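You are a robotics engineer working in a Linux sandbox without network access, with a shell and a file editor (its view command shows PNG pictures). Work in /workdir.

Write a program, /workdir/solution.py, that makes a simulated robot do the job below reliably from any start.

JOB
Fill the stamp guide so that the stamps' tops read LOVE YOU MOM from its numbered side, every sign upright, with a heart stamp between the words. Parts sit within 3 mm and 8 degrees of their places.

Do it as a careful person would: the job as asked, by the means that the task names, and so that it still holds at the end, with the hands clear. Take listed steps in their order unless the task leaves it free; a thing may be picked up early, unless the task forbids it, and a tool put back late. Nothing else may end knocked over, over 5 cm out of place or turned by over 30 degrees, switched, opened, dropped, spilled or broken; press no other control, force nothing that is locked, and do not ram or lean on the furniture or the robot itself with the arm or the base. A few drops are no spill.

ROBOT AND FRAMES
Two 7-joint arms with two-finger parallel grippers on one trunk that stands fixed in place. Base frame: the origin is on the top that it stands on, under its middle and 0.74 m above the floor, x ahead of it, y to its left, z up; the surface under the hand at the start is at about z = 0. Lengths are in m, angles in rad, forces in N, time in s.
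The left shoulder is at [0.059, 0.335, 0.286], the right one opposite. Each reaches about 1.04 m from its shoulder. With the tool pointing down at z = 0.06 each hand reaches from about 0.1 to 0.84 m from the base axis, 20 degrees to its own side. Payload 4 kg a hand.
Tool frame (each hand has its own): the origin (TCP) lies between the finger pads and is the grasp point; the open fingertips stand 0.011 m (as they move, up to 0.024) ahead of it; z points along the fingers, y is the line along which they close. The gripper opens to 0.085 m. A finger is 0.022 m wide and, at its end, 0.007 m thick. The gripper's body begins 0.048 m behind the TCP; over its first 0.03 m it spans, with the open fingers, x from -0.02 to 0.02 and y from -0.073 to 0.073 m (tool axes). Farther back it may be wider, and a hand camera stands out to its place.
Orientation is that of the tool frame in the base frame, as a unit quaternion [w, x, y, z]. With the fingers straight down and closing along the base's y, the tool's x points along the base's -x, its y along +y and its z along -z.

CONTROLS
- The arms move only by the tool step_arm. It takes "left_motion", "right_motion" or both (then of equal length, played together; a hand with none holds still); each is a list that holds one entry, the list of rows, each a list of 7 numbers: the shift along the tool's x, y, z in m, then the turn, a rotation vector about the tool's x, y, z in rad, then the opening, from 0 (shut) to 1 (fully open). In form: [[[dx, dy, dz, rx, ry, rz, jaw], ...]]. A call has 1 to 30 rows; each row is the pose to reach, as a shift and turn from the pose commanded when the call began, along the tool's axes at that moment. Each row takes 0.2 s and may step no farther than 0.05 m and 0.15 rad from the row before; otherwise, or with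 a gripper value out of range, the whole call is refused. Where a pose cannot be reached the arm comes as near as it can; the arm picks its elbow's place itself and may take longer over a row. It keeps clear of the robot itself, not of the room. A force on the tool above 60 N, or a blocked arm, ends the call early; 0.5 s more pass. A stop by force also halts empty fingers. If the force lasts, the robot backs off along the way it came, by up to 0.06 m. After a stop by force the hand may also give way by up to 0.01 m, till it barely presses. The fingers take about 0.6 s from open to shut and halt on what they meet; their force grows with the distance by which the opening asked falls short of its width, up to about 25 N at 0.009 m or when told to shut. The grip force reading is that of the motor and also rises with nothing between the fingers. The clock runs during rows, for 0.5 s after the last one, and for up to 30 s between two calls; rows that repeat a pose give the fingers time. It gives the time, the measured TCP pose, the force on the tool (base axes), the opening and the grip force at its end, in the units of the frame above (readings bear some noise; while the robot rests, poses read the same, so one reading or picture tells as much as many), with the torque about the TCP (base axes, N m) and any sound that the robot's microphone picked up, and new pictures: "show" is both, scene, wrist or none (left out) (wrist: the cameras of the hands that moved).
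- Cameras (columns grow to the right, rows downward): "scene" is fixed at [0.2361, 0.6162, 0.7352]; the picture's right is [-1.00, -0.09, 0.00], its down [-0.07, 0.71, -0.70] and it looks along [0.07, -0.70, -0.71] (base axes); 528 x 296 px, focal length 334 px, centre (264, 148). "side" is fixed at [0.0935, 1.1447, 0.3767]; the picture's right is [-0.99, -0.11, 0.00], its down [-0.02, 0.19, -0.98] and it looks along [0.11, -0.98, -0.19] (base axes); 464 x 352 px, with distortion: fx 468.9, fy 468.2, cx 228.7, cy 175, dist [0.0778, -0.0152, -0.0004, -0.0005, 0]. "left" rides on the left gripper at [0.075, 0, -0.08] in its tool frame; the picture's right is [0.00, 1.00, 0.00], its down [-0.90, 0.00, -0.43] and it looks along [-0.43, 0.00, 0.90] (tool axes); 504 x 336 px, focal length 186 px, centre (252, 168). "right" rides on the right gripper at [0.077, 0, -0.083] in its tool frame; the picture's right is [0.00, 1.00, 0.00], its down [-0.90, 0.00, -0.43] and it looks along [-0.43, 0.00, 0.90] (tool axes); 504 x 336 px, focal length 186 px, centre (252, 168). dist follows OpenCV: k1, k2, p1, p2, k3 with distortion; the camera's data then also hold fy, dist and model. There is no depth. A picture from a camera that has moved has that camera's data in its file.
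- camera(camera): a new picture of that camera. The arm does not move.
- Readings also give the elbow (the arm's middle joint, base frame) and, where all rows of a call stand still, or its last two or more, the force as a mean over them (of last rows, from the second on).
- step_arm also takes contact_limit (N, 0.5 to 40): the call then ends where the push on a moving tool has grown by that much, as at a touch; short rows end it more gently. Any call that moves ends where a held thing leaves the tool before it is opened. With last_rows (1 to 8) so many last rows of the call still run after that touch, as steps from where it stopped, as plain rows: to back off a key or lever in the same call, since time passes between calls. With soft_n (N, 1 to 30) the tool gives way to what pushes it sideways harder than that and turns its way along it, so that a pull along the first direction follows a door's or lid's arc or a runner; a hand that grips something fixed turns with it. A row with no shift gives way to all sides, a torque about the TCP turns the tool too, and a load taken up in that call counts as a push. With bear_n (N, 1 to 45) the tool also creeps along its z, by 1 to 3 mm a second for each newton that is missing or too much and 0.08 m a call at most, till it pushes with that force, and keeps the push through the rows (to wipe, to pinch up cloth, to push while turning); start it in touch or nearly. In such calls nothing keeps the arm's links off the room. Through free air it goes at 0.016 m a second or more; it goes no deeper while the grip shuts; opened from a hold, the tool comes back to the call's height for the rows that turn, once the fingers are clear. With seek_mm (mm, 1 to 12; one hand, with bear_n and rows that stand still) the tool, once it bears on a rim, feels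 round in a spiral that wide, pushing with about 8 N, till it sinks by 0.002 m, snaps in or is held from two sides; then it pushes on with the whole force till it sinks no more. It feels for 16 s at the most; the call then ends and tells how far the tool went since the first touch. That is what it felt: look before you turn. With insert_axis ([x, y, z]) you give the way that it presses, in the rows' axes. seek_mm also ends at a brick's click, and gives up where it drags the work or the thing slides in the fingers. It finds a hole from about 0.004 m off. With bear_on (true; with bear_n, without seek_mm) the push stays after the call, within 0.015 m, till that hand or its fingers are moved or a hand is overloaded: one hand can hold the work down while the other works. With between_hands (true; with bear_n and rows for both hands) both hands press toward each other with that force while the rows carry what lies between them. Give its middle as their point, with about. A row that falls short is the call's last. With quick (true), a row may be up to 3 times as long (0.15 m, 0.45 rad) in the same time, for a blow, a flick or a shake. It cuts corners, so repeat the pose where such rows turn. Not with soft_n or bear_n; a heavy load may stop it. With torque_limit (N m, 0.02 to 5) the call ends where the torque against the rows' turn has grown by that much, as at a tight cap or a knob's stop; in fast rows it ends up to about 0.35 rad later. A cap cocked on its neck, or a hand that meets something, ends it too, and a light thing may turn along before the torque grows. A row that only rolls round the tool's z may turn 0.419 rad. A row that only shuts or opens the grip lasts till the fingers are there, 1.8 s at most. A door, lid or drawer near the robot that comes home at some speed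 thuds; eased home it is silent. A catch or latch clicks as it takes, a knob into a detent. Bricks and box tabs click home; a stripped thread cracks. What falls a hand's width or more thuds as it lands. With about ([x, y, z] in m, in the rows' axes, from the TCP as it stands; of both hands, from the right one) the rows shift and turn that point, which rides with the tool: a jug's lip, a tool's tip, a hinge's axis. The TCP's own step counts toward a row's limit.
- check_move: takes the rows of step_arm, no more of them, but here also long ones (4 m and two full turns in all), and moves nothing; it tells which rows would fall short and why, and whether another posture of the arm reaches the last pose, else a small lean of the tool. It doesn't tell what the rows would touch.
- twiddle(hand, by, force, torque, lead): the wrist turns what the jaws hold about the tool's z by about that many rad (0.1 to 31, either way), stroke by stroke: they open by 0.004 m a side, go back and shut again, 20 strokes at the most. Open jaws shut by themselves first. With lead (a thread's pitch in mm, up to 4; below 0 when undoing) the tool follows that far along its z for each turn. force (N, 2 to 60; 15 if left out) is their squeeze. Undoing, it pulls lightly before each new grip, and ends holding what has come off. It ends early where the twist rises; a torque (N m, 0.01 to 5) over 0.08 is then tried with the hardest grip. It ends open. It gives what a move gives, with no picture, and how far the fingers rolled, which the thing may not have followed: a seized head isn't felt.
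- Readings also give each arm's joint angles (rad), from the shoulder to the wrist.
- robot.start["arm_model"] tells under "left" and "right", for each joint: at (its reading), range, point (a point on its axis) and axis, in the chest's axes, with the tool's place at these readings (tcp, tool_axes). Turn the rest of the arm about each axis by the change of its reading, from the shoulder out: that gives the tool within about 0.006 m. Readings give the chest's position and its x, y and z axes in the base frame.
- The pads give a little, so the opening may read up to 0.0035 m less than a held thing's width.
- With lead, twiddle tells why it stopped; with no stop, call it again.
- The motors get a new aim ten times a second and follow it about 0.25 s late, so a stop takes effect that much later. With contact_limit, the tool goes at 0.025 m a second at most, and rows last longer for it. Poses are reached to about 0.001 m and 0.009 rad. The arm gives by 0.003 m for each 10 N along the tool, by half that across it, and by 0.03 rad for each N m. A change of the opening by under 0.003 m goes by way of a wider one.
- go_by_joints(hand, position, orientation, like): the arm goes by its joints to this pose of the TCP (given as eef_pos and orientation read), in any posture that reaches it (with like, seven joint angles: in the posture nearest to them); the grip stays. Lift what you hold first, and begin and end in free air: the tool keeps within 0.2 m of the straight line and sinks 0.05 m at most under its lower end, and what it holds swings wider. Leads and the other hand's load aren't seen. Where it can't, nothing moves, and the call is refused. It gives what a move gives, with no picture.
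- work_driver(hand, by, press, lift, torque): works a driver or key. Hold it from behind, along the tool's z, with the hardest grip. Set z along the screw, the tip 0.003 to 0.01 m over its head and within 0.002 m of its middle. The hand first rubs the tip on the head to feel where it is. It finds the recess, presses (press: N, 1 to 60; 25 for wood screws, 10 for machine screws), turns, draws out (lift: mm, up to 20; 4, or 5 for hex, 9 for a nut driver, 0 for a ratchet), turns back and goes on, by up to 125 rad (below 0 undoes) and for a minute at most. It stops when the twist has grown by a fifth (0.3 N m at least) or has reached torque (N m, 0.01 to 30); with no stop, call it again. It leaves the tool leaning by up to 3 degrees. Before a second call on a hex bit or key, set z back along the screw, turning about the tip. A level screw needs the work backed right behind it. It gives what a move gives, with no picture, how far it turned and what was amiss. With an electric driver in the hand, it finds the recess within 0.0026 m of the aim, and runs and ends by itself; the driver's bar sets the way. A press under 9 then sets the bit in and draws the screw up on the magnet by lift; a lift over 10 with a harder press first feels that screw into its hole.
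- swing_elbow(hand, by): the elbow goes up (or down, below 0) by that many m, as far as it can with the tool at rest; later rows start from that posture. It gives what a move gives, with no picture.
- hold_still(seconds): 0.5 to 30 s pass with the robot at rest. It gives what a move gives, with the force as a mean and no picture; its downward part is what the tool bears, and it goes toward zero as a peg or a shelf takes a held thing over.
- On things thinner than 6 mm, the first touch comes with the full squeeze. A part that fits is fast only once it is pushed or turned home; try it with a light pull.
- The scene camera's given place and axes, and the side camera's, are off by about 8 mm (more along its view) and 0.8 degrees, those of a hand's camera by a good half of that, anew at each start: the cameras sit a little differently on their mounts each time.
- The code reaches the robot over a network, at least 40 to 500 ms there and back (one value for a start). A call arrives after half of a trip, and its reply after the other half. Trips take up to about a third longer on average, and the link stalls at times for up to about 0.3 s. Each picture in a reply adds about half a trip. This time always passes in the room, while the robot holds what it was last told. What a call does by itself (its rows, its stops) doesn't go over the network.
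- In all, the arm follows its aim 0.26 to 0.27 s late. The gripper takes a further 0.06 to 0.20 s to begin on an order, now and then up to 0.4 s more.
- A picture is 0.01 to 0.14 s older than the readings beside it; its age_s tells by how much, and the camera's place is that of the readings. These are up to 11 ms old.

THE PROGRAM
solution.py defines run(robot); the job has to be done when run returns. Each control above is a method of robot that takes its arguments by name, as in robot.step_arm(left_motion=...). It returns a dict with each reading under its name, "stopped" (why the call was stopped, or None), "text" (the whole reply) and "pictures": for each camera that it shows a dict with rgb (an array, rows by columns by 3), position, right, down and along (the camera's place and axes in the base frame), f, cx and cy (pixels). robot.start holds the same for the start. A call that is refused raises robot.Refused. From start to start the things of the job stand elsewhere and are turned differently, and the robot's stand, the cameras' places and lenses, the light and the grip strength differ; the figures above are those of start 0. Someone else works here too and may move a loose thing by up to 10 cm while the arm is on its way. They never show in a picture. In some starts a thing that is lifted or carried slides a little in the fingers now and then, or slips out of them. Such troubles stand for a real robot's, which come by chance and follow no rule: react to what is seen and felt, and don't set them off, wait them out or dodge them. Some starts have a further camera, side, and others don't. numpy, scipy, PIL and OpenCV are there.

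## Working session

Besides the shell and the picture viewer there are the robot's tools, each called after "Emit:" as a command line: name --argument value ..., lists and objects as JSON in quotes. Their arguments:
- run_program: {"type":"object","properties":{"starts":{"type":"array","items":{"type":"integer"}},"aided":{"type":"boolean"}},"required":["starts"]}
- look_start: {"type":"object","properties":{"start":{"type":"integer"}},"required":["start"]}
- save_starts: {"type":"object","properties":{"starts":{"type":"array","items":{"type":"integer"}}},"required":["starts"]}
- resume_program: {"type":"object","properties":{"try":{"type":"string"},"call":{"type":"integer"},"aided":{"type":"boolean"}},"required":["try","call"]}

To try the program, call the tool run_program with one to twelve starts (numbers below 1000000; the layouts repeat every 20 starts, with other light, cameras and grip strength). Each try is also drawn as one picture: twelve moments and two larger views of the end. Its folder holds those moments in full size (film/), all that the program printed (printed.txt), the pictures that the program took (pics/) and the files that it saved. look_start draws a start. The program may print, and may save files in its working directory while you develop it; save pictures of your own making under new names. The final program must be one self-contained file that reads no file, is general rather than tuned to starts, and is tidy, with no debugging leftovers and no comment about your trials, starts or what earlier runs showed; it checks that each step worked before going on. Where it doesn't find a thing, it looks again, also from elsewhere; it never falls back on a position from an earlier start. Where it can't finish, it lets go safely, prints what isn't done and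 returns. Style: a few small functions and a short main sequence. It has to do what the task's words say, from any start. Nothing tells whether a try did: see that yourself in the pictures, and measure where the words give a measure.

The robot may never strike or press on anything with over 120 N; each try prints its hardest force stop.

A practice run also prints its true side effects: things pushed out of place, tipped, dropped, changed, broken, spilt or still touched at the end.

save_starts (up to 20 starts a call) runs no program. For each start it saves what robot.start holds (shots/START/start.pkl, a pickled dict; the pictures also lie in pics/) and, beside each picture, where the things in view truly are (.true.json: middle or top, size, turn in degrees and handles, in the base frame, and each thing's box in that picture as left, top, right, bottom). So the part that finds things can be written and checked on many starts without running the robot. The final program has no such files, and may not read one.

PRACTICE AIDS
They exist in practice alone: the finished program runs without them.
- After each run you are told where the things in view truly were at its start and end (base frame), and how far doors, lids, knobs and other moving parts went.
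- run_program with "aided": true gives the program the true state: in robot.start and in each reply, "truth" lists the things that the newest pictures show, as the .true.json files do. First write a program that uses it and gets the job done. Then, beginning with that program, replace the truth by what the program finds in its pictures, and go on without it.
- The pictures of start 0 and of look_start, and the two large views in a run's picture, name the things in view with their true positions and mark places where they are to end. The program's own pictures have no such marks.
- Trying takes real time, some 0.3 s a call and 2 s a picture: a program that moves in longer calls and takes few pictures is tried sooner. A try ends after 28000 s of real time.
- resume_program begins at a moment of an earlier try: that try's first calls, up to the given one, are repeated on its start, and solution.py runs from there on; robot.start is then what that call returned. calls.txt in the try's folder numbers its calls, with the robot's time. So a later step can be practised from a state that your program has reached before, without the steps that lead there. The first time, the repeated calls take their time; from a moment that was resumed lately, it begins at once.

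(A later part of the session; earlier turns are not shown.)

```bash
cd /workdir; wc -l src/*; cat src/a_head.py src/b_see.py
```

```text
  162 src/a_head.py
  337 src/b_see.py
  136 src/c_move.py
  152 src/d_bench.py
  119 src/e_plan.py
  160 src/f_work.py
   23 src/z_dev.py
 1089 total
"""Fills the stamp guide so that it reads LOVE YOU MOM, with a heart between the words."""
import contextlib
import functools
import itertools
from collections import Counter, namedtuple
from dataclasses import dataclass

import cv2
import numpy as np
from scipy import ndimage, stats
from scipy.optimize import differential_evolution, least_squares
from scipy.spatial.transform import Rotation

HEART = "*"
PHRASE = HEART.join(["LOVE", "YOU", "MOM"])

# The things, in m. In a stamp's or the guide's own axes, x is the way of reading and y is "up" on the page.
MAT_Z, CARD_Z, RIM_Z = 0.008, 0.020, 0.0332
WIDTH, LENGTH, PITCH = 0.016, 0.038, 0.020
STAMP_BOX = ((-WIDTH / 2, -WIDTH / 2, -LENGTH), (WIDTH / 2, WIDTH / 2, 0))
Layer = namedtuple("Layer", "end low high z colour")
MAT = Layer(0.355, -0.145, 0.145, MAT_Z, (80, 100, 130))
BASE = Layer(0.140, -0.045, 0.045, 0.018, (110, 70, 130))
CARD = Layer(0.125, -0.040, 0.040, CARD_Z, (195, 190, 190))
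FRAME = Layer(0.134, -0.0235, 0.0175, 0.033, (130, 85, 55))
SLOTS = Layer(0.119, -0.009, 0.009, RIM_Z, (75, 60, 55))
STRIP = Layer(0.120, -0.0222, -0.0111, RIM_Z, (205, 200, 180))
LAYERS = (MAT, BASE, CARD, FRAME, SLOTS, STRIP)

# The robot, in m.
SHOULDER, CAMERA = np.array([0.059, 0.335, 0.286]), np.array([0.077, 0, -0.083])
WRIST, REACH = 0.31, (0.256, 0.70)
TIPS, FULL_OPENING = 0.0235, 0.085
TRAVEL_Z, NEAREST_X = 0.112, 0.17
MOST_STEPS = 60
UP = np.array([0.0, 0.0, 1.0])
DOWNWARD = np.diag([-1.0, 1.0, -1.0])

# Pen strokes of the signs as x, y, x, y, ... in mm from the middle of a stamp's top; the heart is filled.
PEN, UNDERLINE = 1.5, ((-5.45, -6.35), (5.45, -5.15))
SIGNS = {
    "L": [(-2.5, 5.6, -2.5, -2.5, 3, -2.5)],
    "O": [(0, 5.7, 2.4, 5, 3.5, 3.5, 3.9, 1.3, 3.2, -1.1, 1.8, -2.3, 0, -2.6, -1.8, -2.3, -3.2, -1.1,
           -3.9, 1.3, -3.5, 3.5, -2.4, 5, 0, 5.7)],
    "V": [(-3.5, 5.7, 0, -3.1, 3.5, 5.7)],
    "E": [(3.1, 5.6, -2.8, 5.6, -2.8, -2.5, 3.3, -2.5), (-2.8, 1.6, 2.7, 1.6)],
    "Y": [(-3.3, 5.7, -0.2, 0.8, 2.9, 5.7), (-0.2, 0.8, -0.2, -2.6)],
    "U": [(-3.2, 5.6, -3.2, -0.7, -2, -2.1, 0, -2.6, 2, -2.1, 3.1, -0.7, 3.1, 5.6)],
    "M": [(-4.2, -2.6, -4.2, 5.7, -3, 5.7, 0, -2.6, 3, 5.7, 4.2, 5.7, 4.2, -2.6)],
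    "A": [(-3.7, -2.7, 0, 6.3, 3.7, -2.7), (-2.2, 0, 2.2, 0)],
    "D": [(-3.3, -2.5, -3.3, 5.6, 0.7, 5.6, 2.9, 4.1, 3.5, 1.4, 2.7, -1.2, 0.7, -2.5, -3.3, -2.5)],
    "N": [(-3.3, -2.7, -3.3, 5.7, -2.6, 5.7, 2.5, -2.7, 3.2, -2.7, 3.2, 5.7)],
    "R": [(-3.2, -2.6, -3.2, 5.6, 2.2, 5.6, 3.5, 3.3, 1.7, 1.1, -3.2, 1.1), (0.7, 1, 3.3, -2.7)],
    "S": [(2.9, 4.6, 1.2, 5.6, -1.2, 5.6, -2.8, 4.5, -2.4, 2.5, 2.9, 0.8, 3.3, -1.2, 1.8, -2.5, -1.2, -2.5,
           -3.1, -1.3)],
    "T": [(-3.1, 5.6, 3.5, 5.6), (0.2, 5.6, 0.2, -2.6)],
    HEART: [(0, 4, 1.7, 5.7, 4.2, 5.6, 5.8, 3.5, 5.2, 1, 1, -2.7, 0, -4.1, -1, -2.7, -5.2, 1, -5.8, 3.5,
             -4.2, 5.6, -1.7, 5.7)],
}


class Trouble(Exception):
    """A step did not work."""


def turn(vector):
    return Rotation.from_rotvec(vector).as_matrix()


def wrap(angle):
    return (angle + np.pi) % (2 * np.pi) - np.pi


def at_height(point, z):
    return np.array([point[0], point[1], z])


def apart(a, b):
    """The level distance between two points."""
    return float(np.hypot(a[0] - b[0], a[1] - b[1]))


def lattice(xs, ys):
    """Points of the plane z = 0, with a row for each y and a column for each x."""
    x, y = np.meshgrid(xs, ys)
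    return np.stack([x, y, np.zeros_like(x)], -1)


def span(half, step):
    return np.arange(-round(half / step), round(half / step) + 1) * step


def box_points(box, step):
    sides = [np.linspace(low, high, int((high - low) / step) + 2) for low, high in zip(*box)]
    return np.stack(np.meshgrid(*sides), -1).reshape(-1, 3)


def outside(layer, local):
    """How far points in the guide's axes lie outside a layer's outline; below 0 within it."""
    x, y = local[..., 0], local[..., 1]
    return np.maximum(abs(x) - layer.end, np.maximum(layer.low - y, y - layer.high))


def layer_box(layer):
    return (-layer.end, layer.low, 0), (layer.end, layer.high, layer.z)


def gripper_boxes(opening):
    """The room that the fingers, the body and the camera take up, in the tool's axes."""
    gap, tips = opening / 2, TIPS - 0.012 * (opening / FULL_OPENING) ** 3
    fingers = [((-0.011, gap, tips - 0.038), (0.011, gap + 0.008, tips)),
               ((-0.011, gap, tips - 0.038), (0.011, gap + 0.015, tips - 0.006)),
               ((-0.02, gap, -0.048), (0.02, gap + 0.035, tips - 0.038))]
    mirrored = [((low[0], -high[1], low[2]), (high[0], -low[1], high[2])) for low, high in fingers]
    return fingers + mirrored + [((-0.02, -0.073, -0.078), (0.02, 0.073, -0.048)),
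                                 ((-0.045, -0.073, -0.2), (0.045, 0.073, -0.078)),
                                 ((0.05, -0.03, -0.12), (0.105, 0.03, -0.07))]


@dataclass(eq=False)
class Pose:
    """A place with axes as columns: of the TCP, of the middle of a stamp's top, or of the guide on the table."""
    at: np.ndarray
    axes: np.ndarray
    sign: str = ""
    match: float = 0.0

    @property
    def yaw(self):
        return float(np.arctan2(-self.axes[0, 1], self.axes[1, 1]))

    @property
    def rotation(self):
        return Rotation.from_matrix(self.axes).as_rotvec()

    @property
    def upright(self):
        return self.axes[2, 2] > 0.99

    def point(self, local):
        return self.at + np.asarray(local) @ self.axes.T

    def local(self, points):
        return (points - self.at) @ self.axes

    def shifted(self, shift):
        return Pose(self.at + shift, self.axes, self.sign)

    def at_height(self, z):
        return Pose(at_height(self.at, z), self.axes, self.sign)

    def inverse(self):
        return Pose(-self.at @ self.axes, self.axes.T)

    def __matmul__(self, other):
        return Pose(self.point(other.at), self.axes @ other.axes, other.sign)

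    def near(self, other, distance, degrees):
        return (np.linalg.norm(self.at - other.at) < distance
                and np.linalg.norm((self.inverse() @ other).rotation) <= np.radians(degrees))


# ---------------------------------------------------------------- seeing

def camera_axes(picture):
    return np.array([picture["right"], picture["down"], picture["along"]], float).T


class View:
    """A hand camera's picture. The mount is the camera's shift from the TCP and its turn, in its given axes."""

    def __init__(self, picture, tool, opening, mount):
        self.rgb = cv2.GaussianBlur(np.asarray(picture["rgb"], np.float32), (0, 0), 0.9)
        self.gray = ndimage.spline_filter(self.rgb @ GRAY)
        self.focal, self.centre = picture["f"], np.array([picture["cx"], picture["cy"]]) - 0.5
        self.tool, self.given_axes = tool, camera_axes(picture)
        self.gripper = [(tool, np.array(box) + [[-0.003], [0.003]]) for box in gripper_boxes(opening)[:-1]]
        self.remount(mount)

    def remount(self, mount):
        self.eye = self.tool.at + self.given_axes @ mount[:3]
        self.axes = self.given_axes @ turn(mount[3:])

    def project(self, points):
        local = (points - self.eye) @ self.axes
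        return self.focal * local[..., :2] / np.maximum(local[..., 2:], 1e-3) + self.centre

    def shows(self, points, margin=2):
        """Which of the points are in the picture and not behind the gripper."""
        pixels = self.project(points)
        inside = ((pixels > margin) & (pixels < np.array(self.gray.shape[::-1]) - 1 - margin)).all(-1)
        return inside & np.all([ray_depths(self.eye, points - self.eye, *solid) > 1 for solid in self.gripper], 0)

    def brightness(self, points):
        pixels = self.project(points)
        return ndimage.map_coordinates(self.gray, [pixels[..., 1], pixels[..., 0]], prefilter=False, mode="nearest")

    def colours(self, points):
        return cv2.remap(self.rgb, self.project(points).astype(np.float32), None, cv2.INTER_LINEAR,
                         borderMode=cv2.BORDER_REPLICATE)

    def rays(self):
        rows, columns = self.gray.shape
        return ((lattice(np.arange(columns), np.arange(rows)) - [*self.centre, 0]) / self.focal + UP) @ self.axes.T

    def makes_out(self, stamp):
        """Whether a standing stamp's sign would be whole and large enough in the picture to be read."""
        pixels_per_mm = np.linalg.norm(self.project(stamp.point(0.001 * np.eye(3)[:2])) - self.project(stamp.at), -2)
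        return (pixels_per_mm > 0.8 and apart(stamp.at, self.eye) < 1.3 * (self.eye - stamp.at)[2]
                and self.shows(stamp.point(0.6 * FACE), 6).all())


def ray_depths(eye, rays, pose, box):
    """How far along each ray it meets the box; infinite where it passes by."""
    first, second = ((np.array(corner) - pose.local(eye)) / (rays @ pose.axes + 1e-12) for corner in box)
    enters, leaves = np.minimum(first, second).max(-1), np.maximum(first, second).min(-1)
    return np.where((enters < leaves) & (enters > 0), enters, np.inf)


BLUR = 1.1
INK_HALF = 0.0068
GRAY = np.float32([0.15, 0.6, 0.25])
FACE = lattice(span(0.0095, 0.0005), span(0.0095, 0.0005)).reshape(-1, 3)
DISC = np.argwhere(np.linalg.norm(lattice(span(7, 1), span(7, 1)), axis=-1) < 7.3) - 7


@functools.cache
def draw_sign(sign):
    """The ink on a stamp's top: 26 mm square at 20 px a mm."""
    def pixels(mm):
        return np.round(np.reshape(mm, (-1, 2)) * 20 + 260).astype(np.int32)
    ink = np.zeros((521, 521), np.float32)
    strokes = [pixels(stroke) for stroke in SIGNS[sign]]
    if sign == HEART:
        cv2.fillPoly(ink, strokes, 1)
    else:
        cv2.polylines(ink, strokes, False, 1, round(PEN * 20))
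    return cv2.rectangle(ink, *pixels(UNDERLINE).tolist(), 1, -1)


@functools.cache
def face_layers(sign):
    """The parts that add up to a top's look, at 4 px a mm: the blank top, what lies on its four sides, the ink."""
    x, y = np.meshgrid(span(13, 0.05), span(13, 0.05))
    top = np.maximum(abs(x), abs(y)) < 500 * WIDTH
    layers = [top, *(~top & (a > abs(b)) for a, b in ((x, y), (-x, y), (y, x), (-y, x))), draw_sign(sign)]
    return [cv2.blur(np.float32(layer), (5, 5))[::5, ::5] for layer in layers]


def face_model(view, stamp):
    """What a top's look at the FACE points is made of: uneven light, its blurred layers, and more or less blur."""
    pixels = view.project(stamp.point(lattice(span(0.003, 0.00025), span(0.003, 0.00025)))) - view.project(stamp.at)

    def blurred(layer, blur=BLUR):
        kernel = np.exp(-(pixels ** 2).sum(-1) / (2 * blur ** 2))
        return cv2.filter2D(layer, -1, kernel / kernel.sum())[14:-14:2, 14:-14:2].ravel()

    sharp = face_layers(stamp.sign)
    layers, face = [blurred(layer) for layer in sharp], 0.8 * sharp[0] - sharp[-1]
    haze = blurred(face, 1.1 * BLUR) - blurred(face, 0.9 * BLUR)
    x, y, _ = FACE.T / WIDTH
    shades = [(layers[0] - 0.7 * layers[-1]) * shade for shade in (x, y, x * y, x * x - 0.08, y * y - 0.08)]
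    return np.array(shades + layers + [haze], float).T


def normalised(rows):
    """Rows of brightness at the DISC points, rid of their mean, their slope and their scale."""
    rows = rows - rows.mean(-1, keepdims=True) - rows @ DISC @ np.linalg.pinv(DISC)
    return rows / (np.linalg.norm(rows, axis=-1, keepdims=True) + 1e-6)


@functools.cache
def turned_signs():
    """The look of each sign at the DISC points, turned in steps of ten degrees."""
    looks = []
    for sign in SIGNS:
        top, *_, ink = face_layers(sign)
        face = cv2.GaussianBlur(0.3 * top - ink, (0, 0), 4)
        for yaw in np.radians(np.arange(0, 360, 10)):
            local = DISC[:, ::-1] @ turn(yaw * UP)[:2, :2]
            looks.append(ndimage.map_coordinates(face, local.T[::-1] * 4 + 52, order=1))
    return normalised(np.array(looks))


def fit_top(view, guess, freedoms=(0, 1, 5), half=0.01):
    """Shifts (0 to 2) and turns (3 to 5) a stamp in its own axes till so much of its top fits the picture."""
    used = abs(FACE).max(1) < half
    basis, mixing = np.linalg.qr(face_model(view, guess)[used])

    def moved(steps):
        change = steps @ np.eye(6)[list(freedoms)]
        return Pose(guess.point(change[:3] / 1000), guess.axes @ turn(change[3:] / 8), guess.sign)

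    def misfit(steps):
        seen = view.brightness(moved(steps).point(FACE[used]))
        parts = seen @ basis
        return (seen - basis @ parts) / (abs(parts[-2]) + 1)

    fit = least_squares(misfit, np.zeros(len(freedoms)), ftol=1e-4, xtol=1e-3, max_nfev=15)
    stamp = moved(fit.x)
    blank, *_, ink, haze = np.linalg.solve(mixing, view.brightness(stamp.point(FACE[used])) @ basis)[-7:]
    stamp.dbg = (-ink / blank, -haze / ink)  #DEV
    if 0.3 * blank < -ink < 1.2 * blank and abs(haze) < -4 * ink:
        stamp.match = float(1 / np.sqrt(1 + 2 * fit.cost))
    return stamp


def find_tops(view, plane, half, least=0.88):
    """The stamps whose tops lie in a square of this plane."""
    points = plane.point(lattice(span(half, 0.001), span(half, 0.001)))
    colours = view.colours(points)
    gray = cv2.GaussianBlur(colours @ GRAY, (0, 0), 0.5)
    blank = cv2.morphologyEx(gray, cv2.MORPH_CLOSE, np.ones((9, 9)))
    likely = cv2.blur(blank - gray, (11, 11)) > 0.045 * blank
    likely &= cv2.blur(colours[..., 0] - 0.9 * colours[..., 2], (11, 11)) > 0
    likely &= np.linalg.norm(points - view.eye, axis=-1) < 0.3
    likely[likely] = view.shows(points[likely], 8)
    cells = np.argwhere(likely[7:-7, 7:-7]) + 7
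    patches = gray[cells[:, :1] + DISC[:, 0], cells[:, 1:] + DISC[:, 1]]
    scores = (normalised(patches) @ turned_signs().T).reshape(len(cells), len(SIGNS), 36)
    red, green, _ = colours[tuple(cells.T)].T
    scores[(red > 1.6 * green)[:, None] != [sign == HEART for sign in SIGNS]] = 0
    best, stamps = scores.max((1, 2)), []
    while len(best) and best.max() > 0.72:
        distances = np.linalg.norm(cells - cells[best.argmax()], axis=1)
        near, fits = np.flatnonzero(distances < 4.5), []
        rivals = scores[near]
        while len(fits) < 4 and rivals.max() > best.max() - 0.08 and (not fits or fits[0].match > 0.5):
            cell, sign, step = np.unravel_index(rivals.argmax(), rivals.shape)
            rivals[:, sign, np.arange(step - 4, step + 5) % 36] = 0
            axes = plane.axes @ turn(np.radians(10 * step) * UP)
            fits.append(fit_top(view, Pose(points[tuple(cells[near[cell]])], axes, list(SIGNS)[sign])))
        stamps.append(max(fits, key=lambda fit: fit.match))
        best[distances < (14 if stamps[-1].match > least else 5)] = 0
    return [stamp for stamp in stamps if stamp.match > least and view.shows(stamp.point(0.6 * FACE)).all()]


def confirm(view, guess):
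    """The standing stamp as the view shows it near this pose, or None if it isn't there."""
    stamp = fit_top(view, guess)
    stamp.full = stamp.match  #DEV
    whole, stamp.match = stamp.match, fit_top(view, stamp, half=INK_HALF).match
    sure = whole > 0.72 and stamp.match > (0.97 if stamp.sign == HEART else 0.9)
    return stamp if sure and stamp.near(guess, 0.004, 20) else None


def find_standing(view, guide):
    """The stamps that stand on the table, the mat or the guide."""
    stamps = []
    for seen in find_tops(view, Pose(at_height(view.eye, 0.052), np.eye(3)), 0.2, least=0.7):
        fits, ray = [], seen.at - view.eye
        for floor, within, beside in ((0, None, MAT), (MAT_Z, MAT, BASE), (CARD_Z, BASE, None), (RIM_Z, FRAME, None)):
            top = view.eye + ray * (floor + LENGTH - view.eye[2]) / ray[2]
            if (not within or outside(within, guide.local(top)) < 0.012) and \
                    (not beside or outside(beside, guide.local(top)) > 0.004):
                fits.append(fit_top(view, Pose(top, seen.axes, seen.sign)))
        if fits:
            stamps.append(confirm(view, max(fits, key=lambda fit: fit.match)))
    return [stamp for stamp in stamps if stamp and view.makes_out(stamp)]


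def spot_guide(view):
    """The rough pose of the guide, if the picture shows it."""
    outline, square = lattice(span(0.15, 0.002), span(0.056, 0.002)), lattice(span(0.4, 0.002), span(0.4, 0.002))
    look, best = np.zeros(outline.shape, np.float32), Pose(np.zeros(3), np.eye(3))
    for layer in LAYERS:
        look[outside(layer, outline * (view.eye[2] - layer.z) / (view.eye[2] - RIM_Z)) < 0] = layer.colour
    look = cv2.GaussianBlur(look, (0, 0), 1)
    for yaw in np.radians(np.arange(0, 360, 3)):
        points = at_height(view.eye, RIM_Z) + square @ turn(yaw * UP).T
        _, score, _, (column, row) = cv2.minMaxLoc(cv2.matchTemplate(view.colours(points), look, cv2.TM_CCOEFF_NORMED))
        if score > best.match:
            middle = points[row + look.shape[0] // 2, column + look.shape[1] // 2]
            best = Pose(at_height(middle, 0), turn(yaw * UP), match=score)
    log("spot", best.at, best.match)  #DEV
    return best if best.match > 0.6 else None


def edge_offsets(view, points, outward, reach):
    """How far outward of each point the picture falls most steeply from light to dark."""
    steps = span(reach, 0.00002)
    profiles = view.brightness(points[:, None] + steps[:, None] * outward)
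    return steps[ndimage.gaussian_filter1d(profiles, 15, order=1, mode="nearest").argmin(1)]


def fit_guide(view, guide):
    """The exact pose of the guide from the edges of its number strip, or None if they don't fit."""
    along, across = span(0.11, 0.005), np.linspace(STRIP.low + 0.002, STRIP.high - 0.002, 7)
    side = lattice(along, [STRIP.high])[0] + STRIP.z * UP
    ends = {way: lattice([way * STRIP.end], across)[:, 0] + STRIP.z * UP for way in (-1, 1)}
    for reach in (0.008, 0.003, 0.002):
        offsets = edge_offsets(view, guide.point(side), guide.axes[:, 1], reach)
        first, last = (np.median(edge_offsets(view, guide.point(end), way * guide.axes[:, 0], reach))
                       for way, end in ends.items())
        slope, shift = stats.siegelslopes(offsets, along)
        guide = Pose(guide.point([(last - first) / 2, shift, 0]), guide.axes @ turn(slope * UP))
    scatter = np.median(abs(shift + slope * along - offsets))
    log("guide", guide.at, np.degrees(guide.yaw), "len", (first + last) * 1e3, "res", scatter * 1e3)  #DEV
    return guide if abs(first + last) < 0.002 and scatter < 0.0004 else None


def solve_mount(views, mount):
    """The camera mount under which the views agree on where the stamps stand, or None if there is none."""
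    top_z, marks, sightings = MAT_Z + LENGTH, [], []
    for view in views:
        for stamp in find_tops(view, Pose(at_height(view.eye, top_z), np.eye(3)), 0.2, least=0.78):
            same = [i for i, mark in enumerate(marks) if mark.sign == stamp.sign and apart(mark.at, stamp.at) < 0.03]
            sightings.append((view, same[0] if same else len(marks), view.project(stamp.at)))
            marks += [] if same else [stamp]

    def misfit(x):
        for view in views:
            view.remount(x[:6])
        tops = np.c_[x[7:].reshape(-1, 2), np.full(len(marks), x[6])]
        errors = [view.project(tops[i]) - pixel for view, i, pixel in sightings]
        return np.concatenate([(x[:6] - mount) * 10, [(x[6] - top_z) * 1000], *errors])

    fit = least_squares(misfit, np.concatenate([mount, [top_z], *(mark.at[:2] for mark in marks)]),
                        loss="soft_l1", f_scale=0.3, x_scale=0.001)
    fit = least_squares(misfit, fit.x, loss="cauchy", f_scale=0.5, x_scale=0.001)
    log("mount", (fit.x[:6] - mount) * 1e3, "z", fit.x[6], len(marks), len(sightings), "rms", np.sqrt(np.mean(fit.fun ** 2)))  #DEV
    return fit.x[:6] if len(sightings) - len(marks) >= 12 and np.median(abs(fit.fun)) < 0.3 else None


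def stray_evidence(views, guide, stamps):
    """For each view, how much more each pixel looks like a stamp than like what should be there, and its depth."""
    scenes = []
    for view in views:
        kinds = [[(guide, ((-2, -2, -1), (2, 2, 0)))], *([(guide, layer_box(layer))] for layer in LAYERS),
                 view.gripper, [(stamp, STAMP_BOX) for stamp in stamps]]
        rays = view.rays()
        depths = np.array([functools.reduce(np.minimum, (ray_depths(view.eye, rays, *solid) for solid in kind))
                           for kind in kinds])
        kind = depths.argmin(0)
        red, green, blue = np.log(view.rgb + 4).transpose(2, 0, 1)
        light = green - np.median(green[kind == 1 + LAYERS.index(MAT)])
        bins = np.clip(np.array([25 * (red - green), 25 * (blue - green), 6 * light]) + 24, 0, 47).astype(int)
        scenes.append(((kind, *bins), depths.min(0)))
    counts = np.zeros((len(LAYERS) + 3, 48, 48, 48))
    for index, _ in scenes:
        inner = ndimage.maximum_filter(index[0], 5) == ndimage.minimum_filter(index[0], 5)
        np.add.at(counts, tuple(part[inner] for part in index), 1)
    odds = np.log(ndimage.gaussian_filter(counts, (0, 1, 1, 1.5)) / (counts.sum((1, 2, 3), keepdims=True) + 1) + 1e-5)
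    evidence = np.clip(odds[-1] - odds, -1, 1)
    evidence[-2] = 0
    return [(evidence[index], depth) for index, depth in scenes]


def spot_stray(views, guide, stamps, checked):
    """The likeliest place of a stamp that is none of the known ones, away from the places already checked."""
    places = guide.point(lattice(span(MAT.end + 0.06, 0.002), span(MAT.high + 0.06, 0.002)) + 0.022 * UP)
    votes = np.zeros(places.shape[:2])
    for view, (evidence, _) in zip(views, stray_evidence(views, guide, stamps)):
        seen = ndimage.map_coordinates(evidence, view.project(places).T[::-1], order=1).T
        near = np.linalg.norm((places - view.eye)[..., :2], axis=-1) < view.eye[2]
        votes = np.maximum(votes, cv2.GaussianBlur(seen * near, (0, 0), 3))
    votes *= np.where(outside(MAT, guide.local(places)) < 0, 1, 0.3) * (places[..., 0] > NEAREST_X - 0.02)
    for place in checked:
        votes[np.linalg.norm(places - place, axis=-1) < 0.03] = 0
    log("stray", places.reshape(-1, 3)[votes.argmax()], votes.max())  #DEV
    return places.reshape(-1, 3)[votes.argmax()] if votes.max() > 0.2 else None


def fit_stray(views, guide, stamps, place):
    """The pose of a fallen stamp near this place, from its outline in several views. Either end may be its top."""
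    parts = []
    for view, (evidence, depth) in zip(views, stray_evidence(views, guide, stamps)):
        rays = view.rays()
        used = np.linalg.norm(np.cross(rays, place - view.eye), axis=-1) < 0.045 * np.linalg.norm(rays, axis=-1)
        used &= (np.indices(used.shape).sum(0) % 2 == 0) & (evidence != 0)
        parts.append((np.tile(view.eye, (used.sum(), 1)), rays[used], evidence[used], depth[used]))
    eyes, rays, evidence, depth = map(np.concatenate, zip(*parts))

    def posed(x):
        axes = Rotation.from_euler("ZYZ", x[3:]).as_matrix()
        return Pose(x[:3] + axes[:, 2] * LENGTH / 2, axes)

    def covered(x):
        return ray_depths(eyes, rays, posed(x), STAMP_BOX) < depth

    def cost(x):
        sunk = max(0, floor_at(guide, x[:3]) - posed(x).point(box_points(STAMP_BOX, 1))[:, 2].min())
        return 1e5 * sunk - evidence[covered(x)].sum()

    area = [(middle - 0.02, middle + 0.02) for middle in place[:2]]
    lying = floor_at(guide, place) + WIDTH / 2
    flat = differential_evolution(cost, area + [(lying, lying), (0, 4), (np.pi / 2,) * 2, (0, 0)],
                                  maxiter=40, polish=False, seed=0)
    free = differential_evolution(cost, area + [(lying, 0.07), (0, 7), (0, 1.7), (-1, 1)],
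                                  maxiter=70, popsize=12, polish=False, seed=0)
    best = flat if flat.fun < 0.93 * free.fun else free
    log("fit_stray flat", flat.x, flat.fun, "free", free.x, free.fun, evidence[covered(best.x)].mean())  #DEV
    return posed(best.x) if -best.fun > 60 * len(views) and evidence[covered(best.x)].mean() > 0.4 else None


def floor_at(guide, point):
    return MAT_Z if outside(MAT, guide.local(point)) < 0.005 else 0.0
```

```bash
cd /workdir; cat src/c_move.py src/d_bench.py
```

```text
# ---------------------------------------------------------------- moving

def tool_axes(yaw, pitch=0.0):
    """The tool pointing down, turned by yaw, and pitched so that its camera side rises."""
    return turn(yaw * UP) @ DOWNWARD @ turn([0, pitch, 0])


def lean_and_yaw(tool):
    """A tool's turn as four numbers: its lean from straight down, as a rotation vector, and its yaw."""
    pivot = np.cross(-UP, tool.axes[:, 2])
    lean = pivot * np.arctan2(np.linalg.norm(pivot), -tool.axes[2, 2]) / (np.linalg.norm(pivot) + 1e-12)
    return np.r_[lean, Pose(tool.at, turn(-lean) @ tool.axes).yaw]


class Hand:
    """One arm. Its tool is the pose as measured, its aim the pose as commanded, its misses the poses not reached."""

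    def __init__(self, robot, name):
        self.robot, self.name, self.side = robot, name, 1 if name == "left" else -1
        self.shoulder = SHOULDER * [1, self.side, 1]
        self.read(robot.start)
        self.aim, self.opening, self.misses = self.tool, FULL_OPENING, []
        picture = robot.start["pictures"][name]
        self.mount = np.r_[(picture["position"] - self.tool.at) @ camera_axes(picture), 0, 0, 0]

    def read(self, reply):
        axes = Rotation.from_quat(np.roll(reply[self.name + "_orientation"], -1)).as_matrix()
        self.reply, self.width, self.joints = reply, reply[self.name + "_width"], reply[self.name + "_joint angles"]
        self.tool = Pose(np.array(reply[self.name + "_eef_pos"]), axes)

    @property
    def holding(self):
        return self.opening == 0 and self.width > WIDTH - 0.005

    def bearing(self, point):
        return np.arctan2(*(point - self.shoulder)[1::-1])

    def unfolded(self, pose):
        """The pose, moved as far from the trunk and the shoulder as the arm needs."""
        pose = pose.shifted([max(0, NEAREST_X - pose.at[0]), 0, 0])
        wrist = pose.point(-WRIST * UP) - self.shoulder
        needed = np.sqrt(max(0, REACH[0] ** 2 - wrist[2] ** 2))
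        return pose.shifted(at_height(wrist, 0) * max(0, needed / np.hypot(*wrist[:2]) - 1))

    def turn_to(self, target):
        """The change of lean and yaw to the target, the way round that the wrist allows."""
        change = lean_and_yaw(target) - lean_and_yaw(self.aim)
        change[3] = wrap(change[3])
        wound = change[3] - wrap(self.bearing(target.at) - self.bearing(self.aim.at)) - self.side * self.joints[6]
        if abs(wound) > np.pi + 0.15:
            change[3] -= 2 * np.pi * np.sign(wound)
        return change

    def way(self, target, via, speed):
        """Poses 0.2 s apart to the target, eased at both ends."""
        start, change = lean_and_yaw(self.aim), self.turn_to(target)
        corners = np.array([self.aim.at, *via, target.at])
        gone = np.r_[0, np.cumsum(np.linalg.norm(np.diff(corners, axis=0), axis=1) + 1e-9)]

        def pose_at(share):
            turned = start + share * change
            place = np.array([np.interp(share * gone[-1], gone, axis) for axis in corners.T])
            return self.unfolded(Pose(place, turn(turned[:3]) @ tool_axes(turned[3])))

        shares = np.linspace(0, 1, 101)
        lengths = np.linalg.norm(np.diff([pose_at(share).at for share in shares], axis=0), axis=1)
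        angle = (np.linalg.norm(change[:3]) + abs(change[3])) * shares[1]
        rows = np.r_[0, np.cumsum(np.maximum(lengths / (0.2 * speed), angle / 0.14) + 1e-9)]
        count = int(rows[-1]) + 1
        return [pose_at(share) for share in np.interp((np.arange(count + 1) + 0.5) / count, rows / rows[-1], shares)]

    def move(self, target, via=(), speed=0.17, **options):
        """Moves the tool to the target, and tells whether it got there without a stop."""
        poses = self.way(target, via, speed)
        for first in range(0, len(poses), 22):
            part = poses[first:first + 22]
            rows = [[*step.at, *step.rotation, self.opening / FULL_OPENING]
                    for step in (self.aim.inverse() @ pose for pose in part)]
            self.read(self.robot.step_arm(**{self.name + "_motion": [np.array(rows).tolist()]}, **options))
            log("  mv", self.name[0], self.reply["clock"], self.tool.at, "e", np.round((self.tool.at - part[-1].at) * 1e3, 1), "ly", lean_and_yaw(self.tool)[[0, 1, 3]].round(2), "w", self.width, "F", self.reply[self.name + "_wrist_force"], "q", np.round(self.joints, 2))  #DEV
            if self.reply["stopped"] or not self.tool.near(part[-1], 0.008, 3):
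                self.aim = self.tool
                return False
            error = part[-1].inverse() @ self.tool
            self.aim = part[-1] @ Pose(0.3 * error.at, turn(0.3 * error.rotation))
        return True

    def go(self, target, **options):
        if not self.move(target, **options):
            self.misses.append(target)
            raise Trouble(self.reply["stopped"] or f"the {self.name} hand fell short")

    def rise(self):
        if self.tool.at[2] < TRAVEL_Z - 0.005:
            self.go(self.aim.at_height(TRAVEL_Z), speed=0.08)

    def travel(self, target, opening):
        """Takes the empty hand to the target over the tops of the stamps."""
        self.rise()
        self.opening = opening
        self.go(target.at_height(max(target.at[2], TRAVEL_Z)))
        if target.at[2] < TRAVEL_Z:
            self.go(target, speed=0.1)

    def feel_down(self, target, force=4):
        """Lowers the tool to the target, and tells whether it touched something on the way."""
        return not self.move(target, contact_limit=force)

    def set_jaws(self, opening):
        self.opening = opening
        self.move(self.aim)

    def look(self):
        self.move(self.aim, show="wrist")
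        return View(self.reply["pictures"][self.name], self.tool, self.width, self.mount)

    def look_from(self, eye, yaw, pitch=0.0):
        """A view with the camera at this point, or as near to it as the arm comes."""
        axes = tool_axes(yaw, pitch)
        self.travel(Pose(eye - axes @ CAMERA, axes), FULL_OPENING)
        return self.look()

    def park(self):
        """Takes the hand out of the way, and unwinds the shoulder if it nears its end."""
        spot = Pose(np.array([0.44, 0.4 * self.side, 0.24]), tool_axes(self.side * np.pi / 2))
        if not self.tool.near(spot, 0.02, 10):
            self.rise()
            self.move(spot, via=[at_height(0.7 * self.aim.at + 0.3 * spot.at, max(self.aim.at[2], 0.2))])
        if abs(self.joints[0]) > 1.8:
            with contextlib.suppress(self.robot.Refused):
                self.read(self.robot.go_by_joints(
                    hand=self.name, position=spot.at.tolist(), like=[0, 0.3, 0, 1.8, 0, 1.0, 1.6],
                    orientation=np.roll(Rotation.from_matrix(spot.axes).as_quat(), 1).tolist()))
                self.aim = self.tool


# ---------------------------------------------------------------- keeping track of the things

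class Bench:
    """The hands, and where the guide and the stamps were last seen."""

    def __init__(self, robot):
        self.hands = [Hand(robot, "left"), Hand(robot, "right")]
        self.guide, self.stamps, self.first_seen, self.fallen = None, [], [], set()

    def use(self, hand):
        for other in self.hands:
            if other is not hand:
                other.park()
        return hand

    def hands_by_distance(self, point):
        return sorted(self.hands, key=lambda hand: apart(point, hand.shoulder) + 0.3 * apart(point, hand.tool.at))

    def hand_for(self, point):
        return self.use(self.hands_by_distance(point)[0])

    def seat(self, slot):
        """Where the stamp of this slot, counted from 0, belongs."""
        along = (slot - (len(PHRASE) - 1) / 2) * PITCH
        return Pose(self.guide.point([along, 0, CARD_Z + LENGTH]), self.guide.axes, PHRASE[slot])

    def stamp_at(self, goal, distance=0.0025, degrees=6):
        return next((stamp for stamp in self.stamps if stamp.sign == goal.sign and stamp.near(goal, distance, degrees)),
                    None)

    def open_slots(self):
        return [slot for slot in range(len(PHRASE)) if not (self.guide and self.stamp_at(self.seat(slot)))]

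    def missing(self):
        """The signs of the stamps that are needed or were there at first, but are not known to stand anywhere."""
        expected = Counter(stamp.sign for stamp in self.first_seen) | Counter(PHRASE)
        return expected - Counter(stamp.sign for stamp in self.stamps)

    def upset_spares(self):
        """Where the spare stamps stood that have been knocked over or askew. One that was put elsewhere stays there."""
        return [home for home in self.first_seen if home.sign not in PHRASE and not self.stamp_at(home, 0.03, 20)
                and (home.sign in self.fallen or self.stamp_at(home, 0.03, 180))]

    def loose(self, sign, point):
        """The stamp with this sign that is nearest to the point and not in its slot yet."""
        seated = [self.stamp_at(self.seat(slot)) for slot in range(len(PHRASE))]
        return min((stamp for stamp in self.stamps if stamp.sign == sign and stamp not in seated),
                   key=lambda stamp: apart(stamp.at, point), default=None)

    def forget(self, stamp):
        self.stamps = [other for other in self.stamps if other is not stamp]

    def note(self, view, expected=()):
        """Takes over the standing stamps that a view shows, and forgets those that it should show but doesn't."""
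        found = find_standing(view, self.guide)
        log("  see", " ".join(f"{s.sign}{s.match * 100:.0f}" + ("" if any(apart(o.at, s.at) < .003 and o.sign == s.sign for o in self.stamps) else f"NEW{s.at.round(3)}") for s in found))  #DEV
        for old in [*expected, *self.stamps]:
            if all(apart(old.at, new.at) > 0.012 for new in found):
                stamp = confirm(view, old) if old.upright and view.makes_out(old) else old
                if stamp is not old: log("  PRIOR" if stamp else "  FORGET", old.sign, old.at, stamp and stamp.match)  #DEV
                found += [stamp] if stamp else []
        self.stamps = found
        return view

    def overview(self):
        """A view from high up that shows the guide."""
        for x, y in ((0.3, 0.03), (0.4, 0.2), (0.4, -0.2), (0.45, 0.0)):
            hand = self.hand_for([x, y])
            view = hand.look_from(np.array([x, y, 0.4]), 0.3 * hand.side, 0.3)
            self.guide = spot_guide(view)
            if self.guide:
                return hand, view
        raise Trouble("the guide is not to be seen")

    def calibrate(self, hand):
        """Finds how the hand's camera really sits, from views of the stamps on its side."""
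        middle = min((self.guide.point([way * 0.23, 0.03, 0]) for way in (-1, 1)), key=lambda p: apart(p, hand.shoulder))
        views, stations = [], ((-0.04, 0.05, 0.25, 0.5, 0.3), (0.03, -0.07, 0.2, 1.6, 0), (0.07, 0, 0.19, 3.1, -0.15),
                               (0, 0.07, 0.22, 4.6, 0.1), (0.02, 0, 0.2, 3.9, 0), (0, -0.03, 0.21, 2.3, 0.1))
        for x, y, z, yaw, pitch in stations:
            views.append(self.use(hand).look_from(middle + [x, hand.side * y, z], hand.side * yaw, pitch))
            mount = solve_mount(views, hand.mount) if len(views) >= 4 else None
            if mount is not None:
                hand.mount = mount
                return
        raise Trouble(f"the views of the {hand.name} camera do not agree")

    def measure_guide(self):
        for height in (0.21, 0.23, 0.25):
            eye = self.guide.point([0, STRIP.low, height])
            guide = fit_guide(self.hand_for(eye).look_from(eye, self.guide.yaw + np.pi / 2, 0.3), self.guide)
            if guide:
                self.guide = guide
                return
            self.overview()
        raise Trouble("the guide's number strip is not to be seen")

    def get_bearings(self):
        viewer, view = self.overview()
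        for hand in self.hands:
            self.calibrate(hand)
        view.remount(viewer.mount)
        self.guide = spot_guide(view) or self.guide
        self.measure_guide()
        self.survey()
        self.first_seen = list(self.stamps)

    def survey(self, wide=False):
        """Looks over the whole mat, if wide then from both its sides and beyond it. Returns each hand's views."""
        views, stale = {hand: [] for hand in self.hands}, [] if wide else self.stamps
        stations = (span(0.36, 0.12), (-0.08, 0.11)) if wide else (np.linspace(-0.3, 0.3, 6), (0.01,))
        for along, across in itertools.product(*stations):
            eye = self.guide.point([along, across, 0.217])
            hand = self.hand_for(eye)
            views[hand].append(self.note(hand.look_from(eye, hand.side * np.pi / 2, 0.35)))
        self.stamps = [stamp for stamp in self.stamps if stamp not in stale]
        log("survey", len(self.stamps), "".join(s.sign for s in self.stamps))  #DEV
        return [group for group in views.values() if group]

    def find_fallen(self, groups):
        """A stamp that does not stand, if the views of a survey hint at one and closer ones bear it out."""
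        for views in groups:
            checked = []
            while self.missing() and len(checked) < 3:
                place = spot_stray(views, self.guide, self.stamps, checked)
                if place is None:
                    break
                checked.append(place)
                stamp = self.examine(place)
                if stamp:
                    return stamp
        return None

    def examine(self, place):
        """The fallen stamp at this place, with its sign and its turn if its top can be seen."""
        hand = self.hand_for(place)
        yaw = hand.side * np.pi / 2
        views = [self.note(hand.look_from(at_height(place, 0.205) + [x, hand.side * y, 0], yaw, pitch))
                 for x, y, pitch in ((0, -0.1, 0), (0.1, 0, 0.2), (0, 0.08, 0.35), (-0.1, 0, 0.2))]
        body = fit_stray(views, self.guide, self.stamps, place)
        for end in (body, body @ Pose(-LENGTH * UP, DOWNWARD)) if body else ():
            if end.axes[2, 2] > -0.3:
                eye = at_height(end.at + 0.14 * end.axes[:, 2], 0.175)
                view = hand.look_from(eye, np.arctan2(*(end.at - eye)[1::-1]))
                tops = find_tops(view, end, 0.025, least=0.8)
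                log("end", end.at, [(t.sign, t.match) for t in tops])  #DEV
                if tops:
                    quarters = round((end.inverse() @ tops[0]).yaw / (np.pi / 2))
                    return end @ Pose(np.zeros(3), turn(quarters * np.pi / 2 * UP), tops[0].sign)
        return body if body and floor_at(self.guide, place) else None
```

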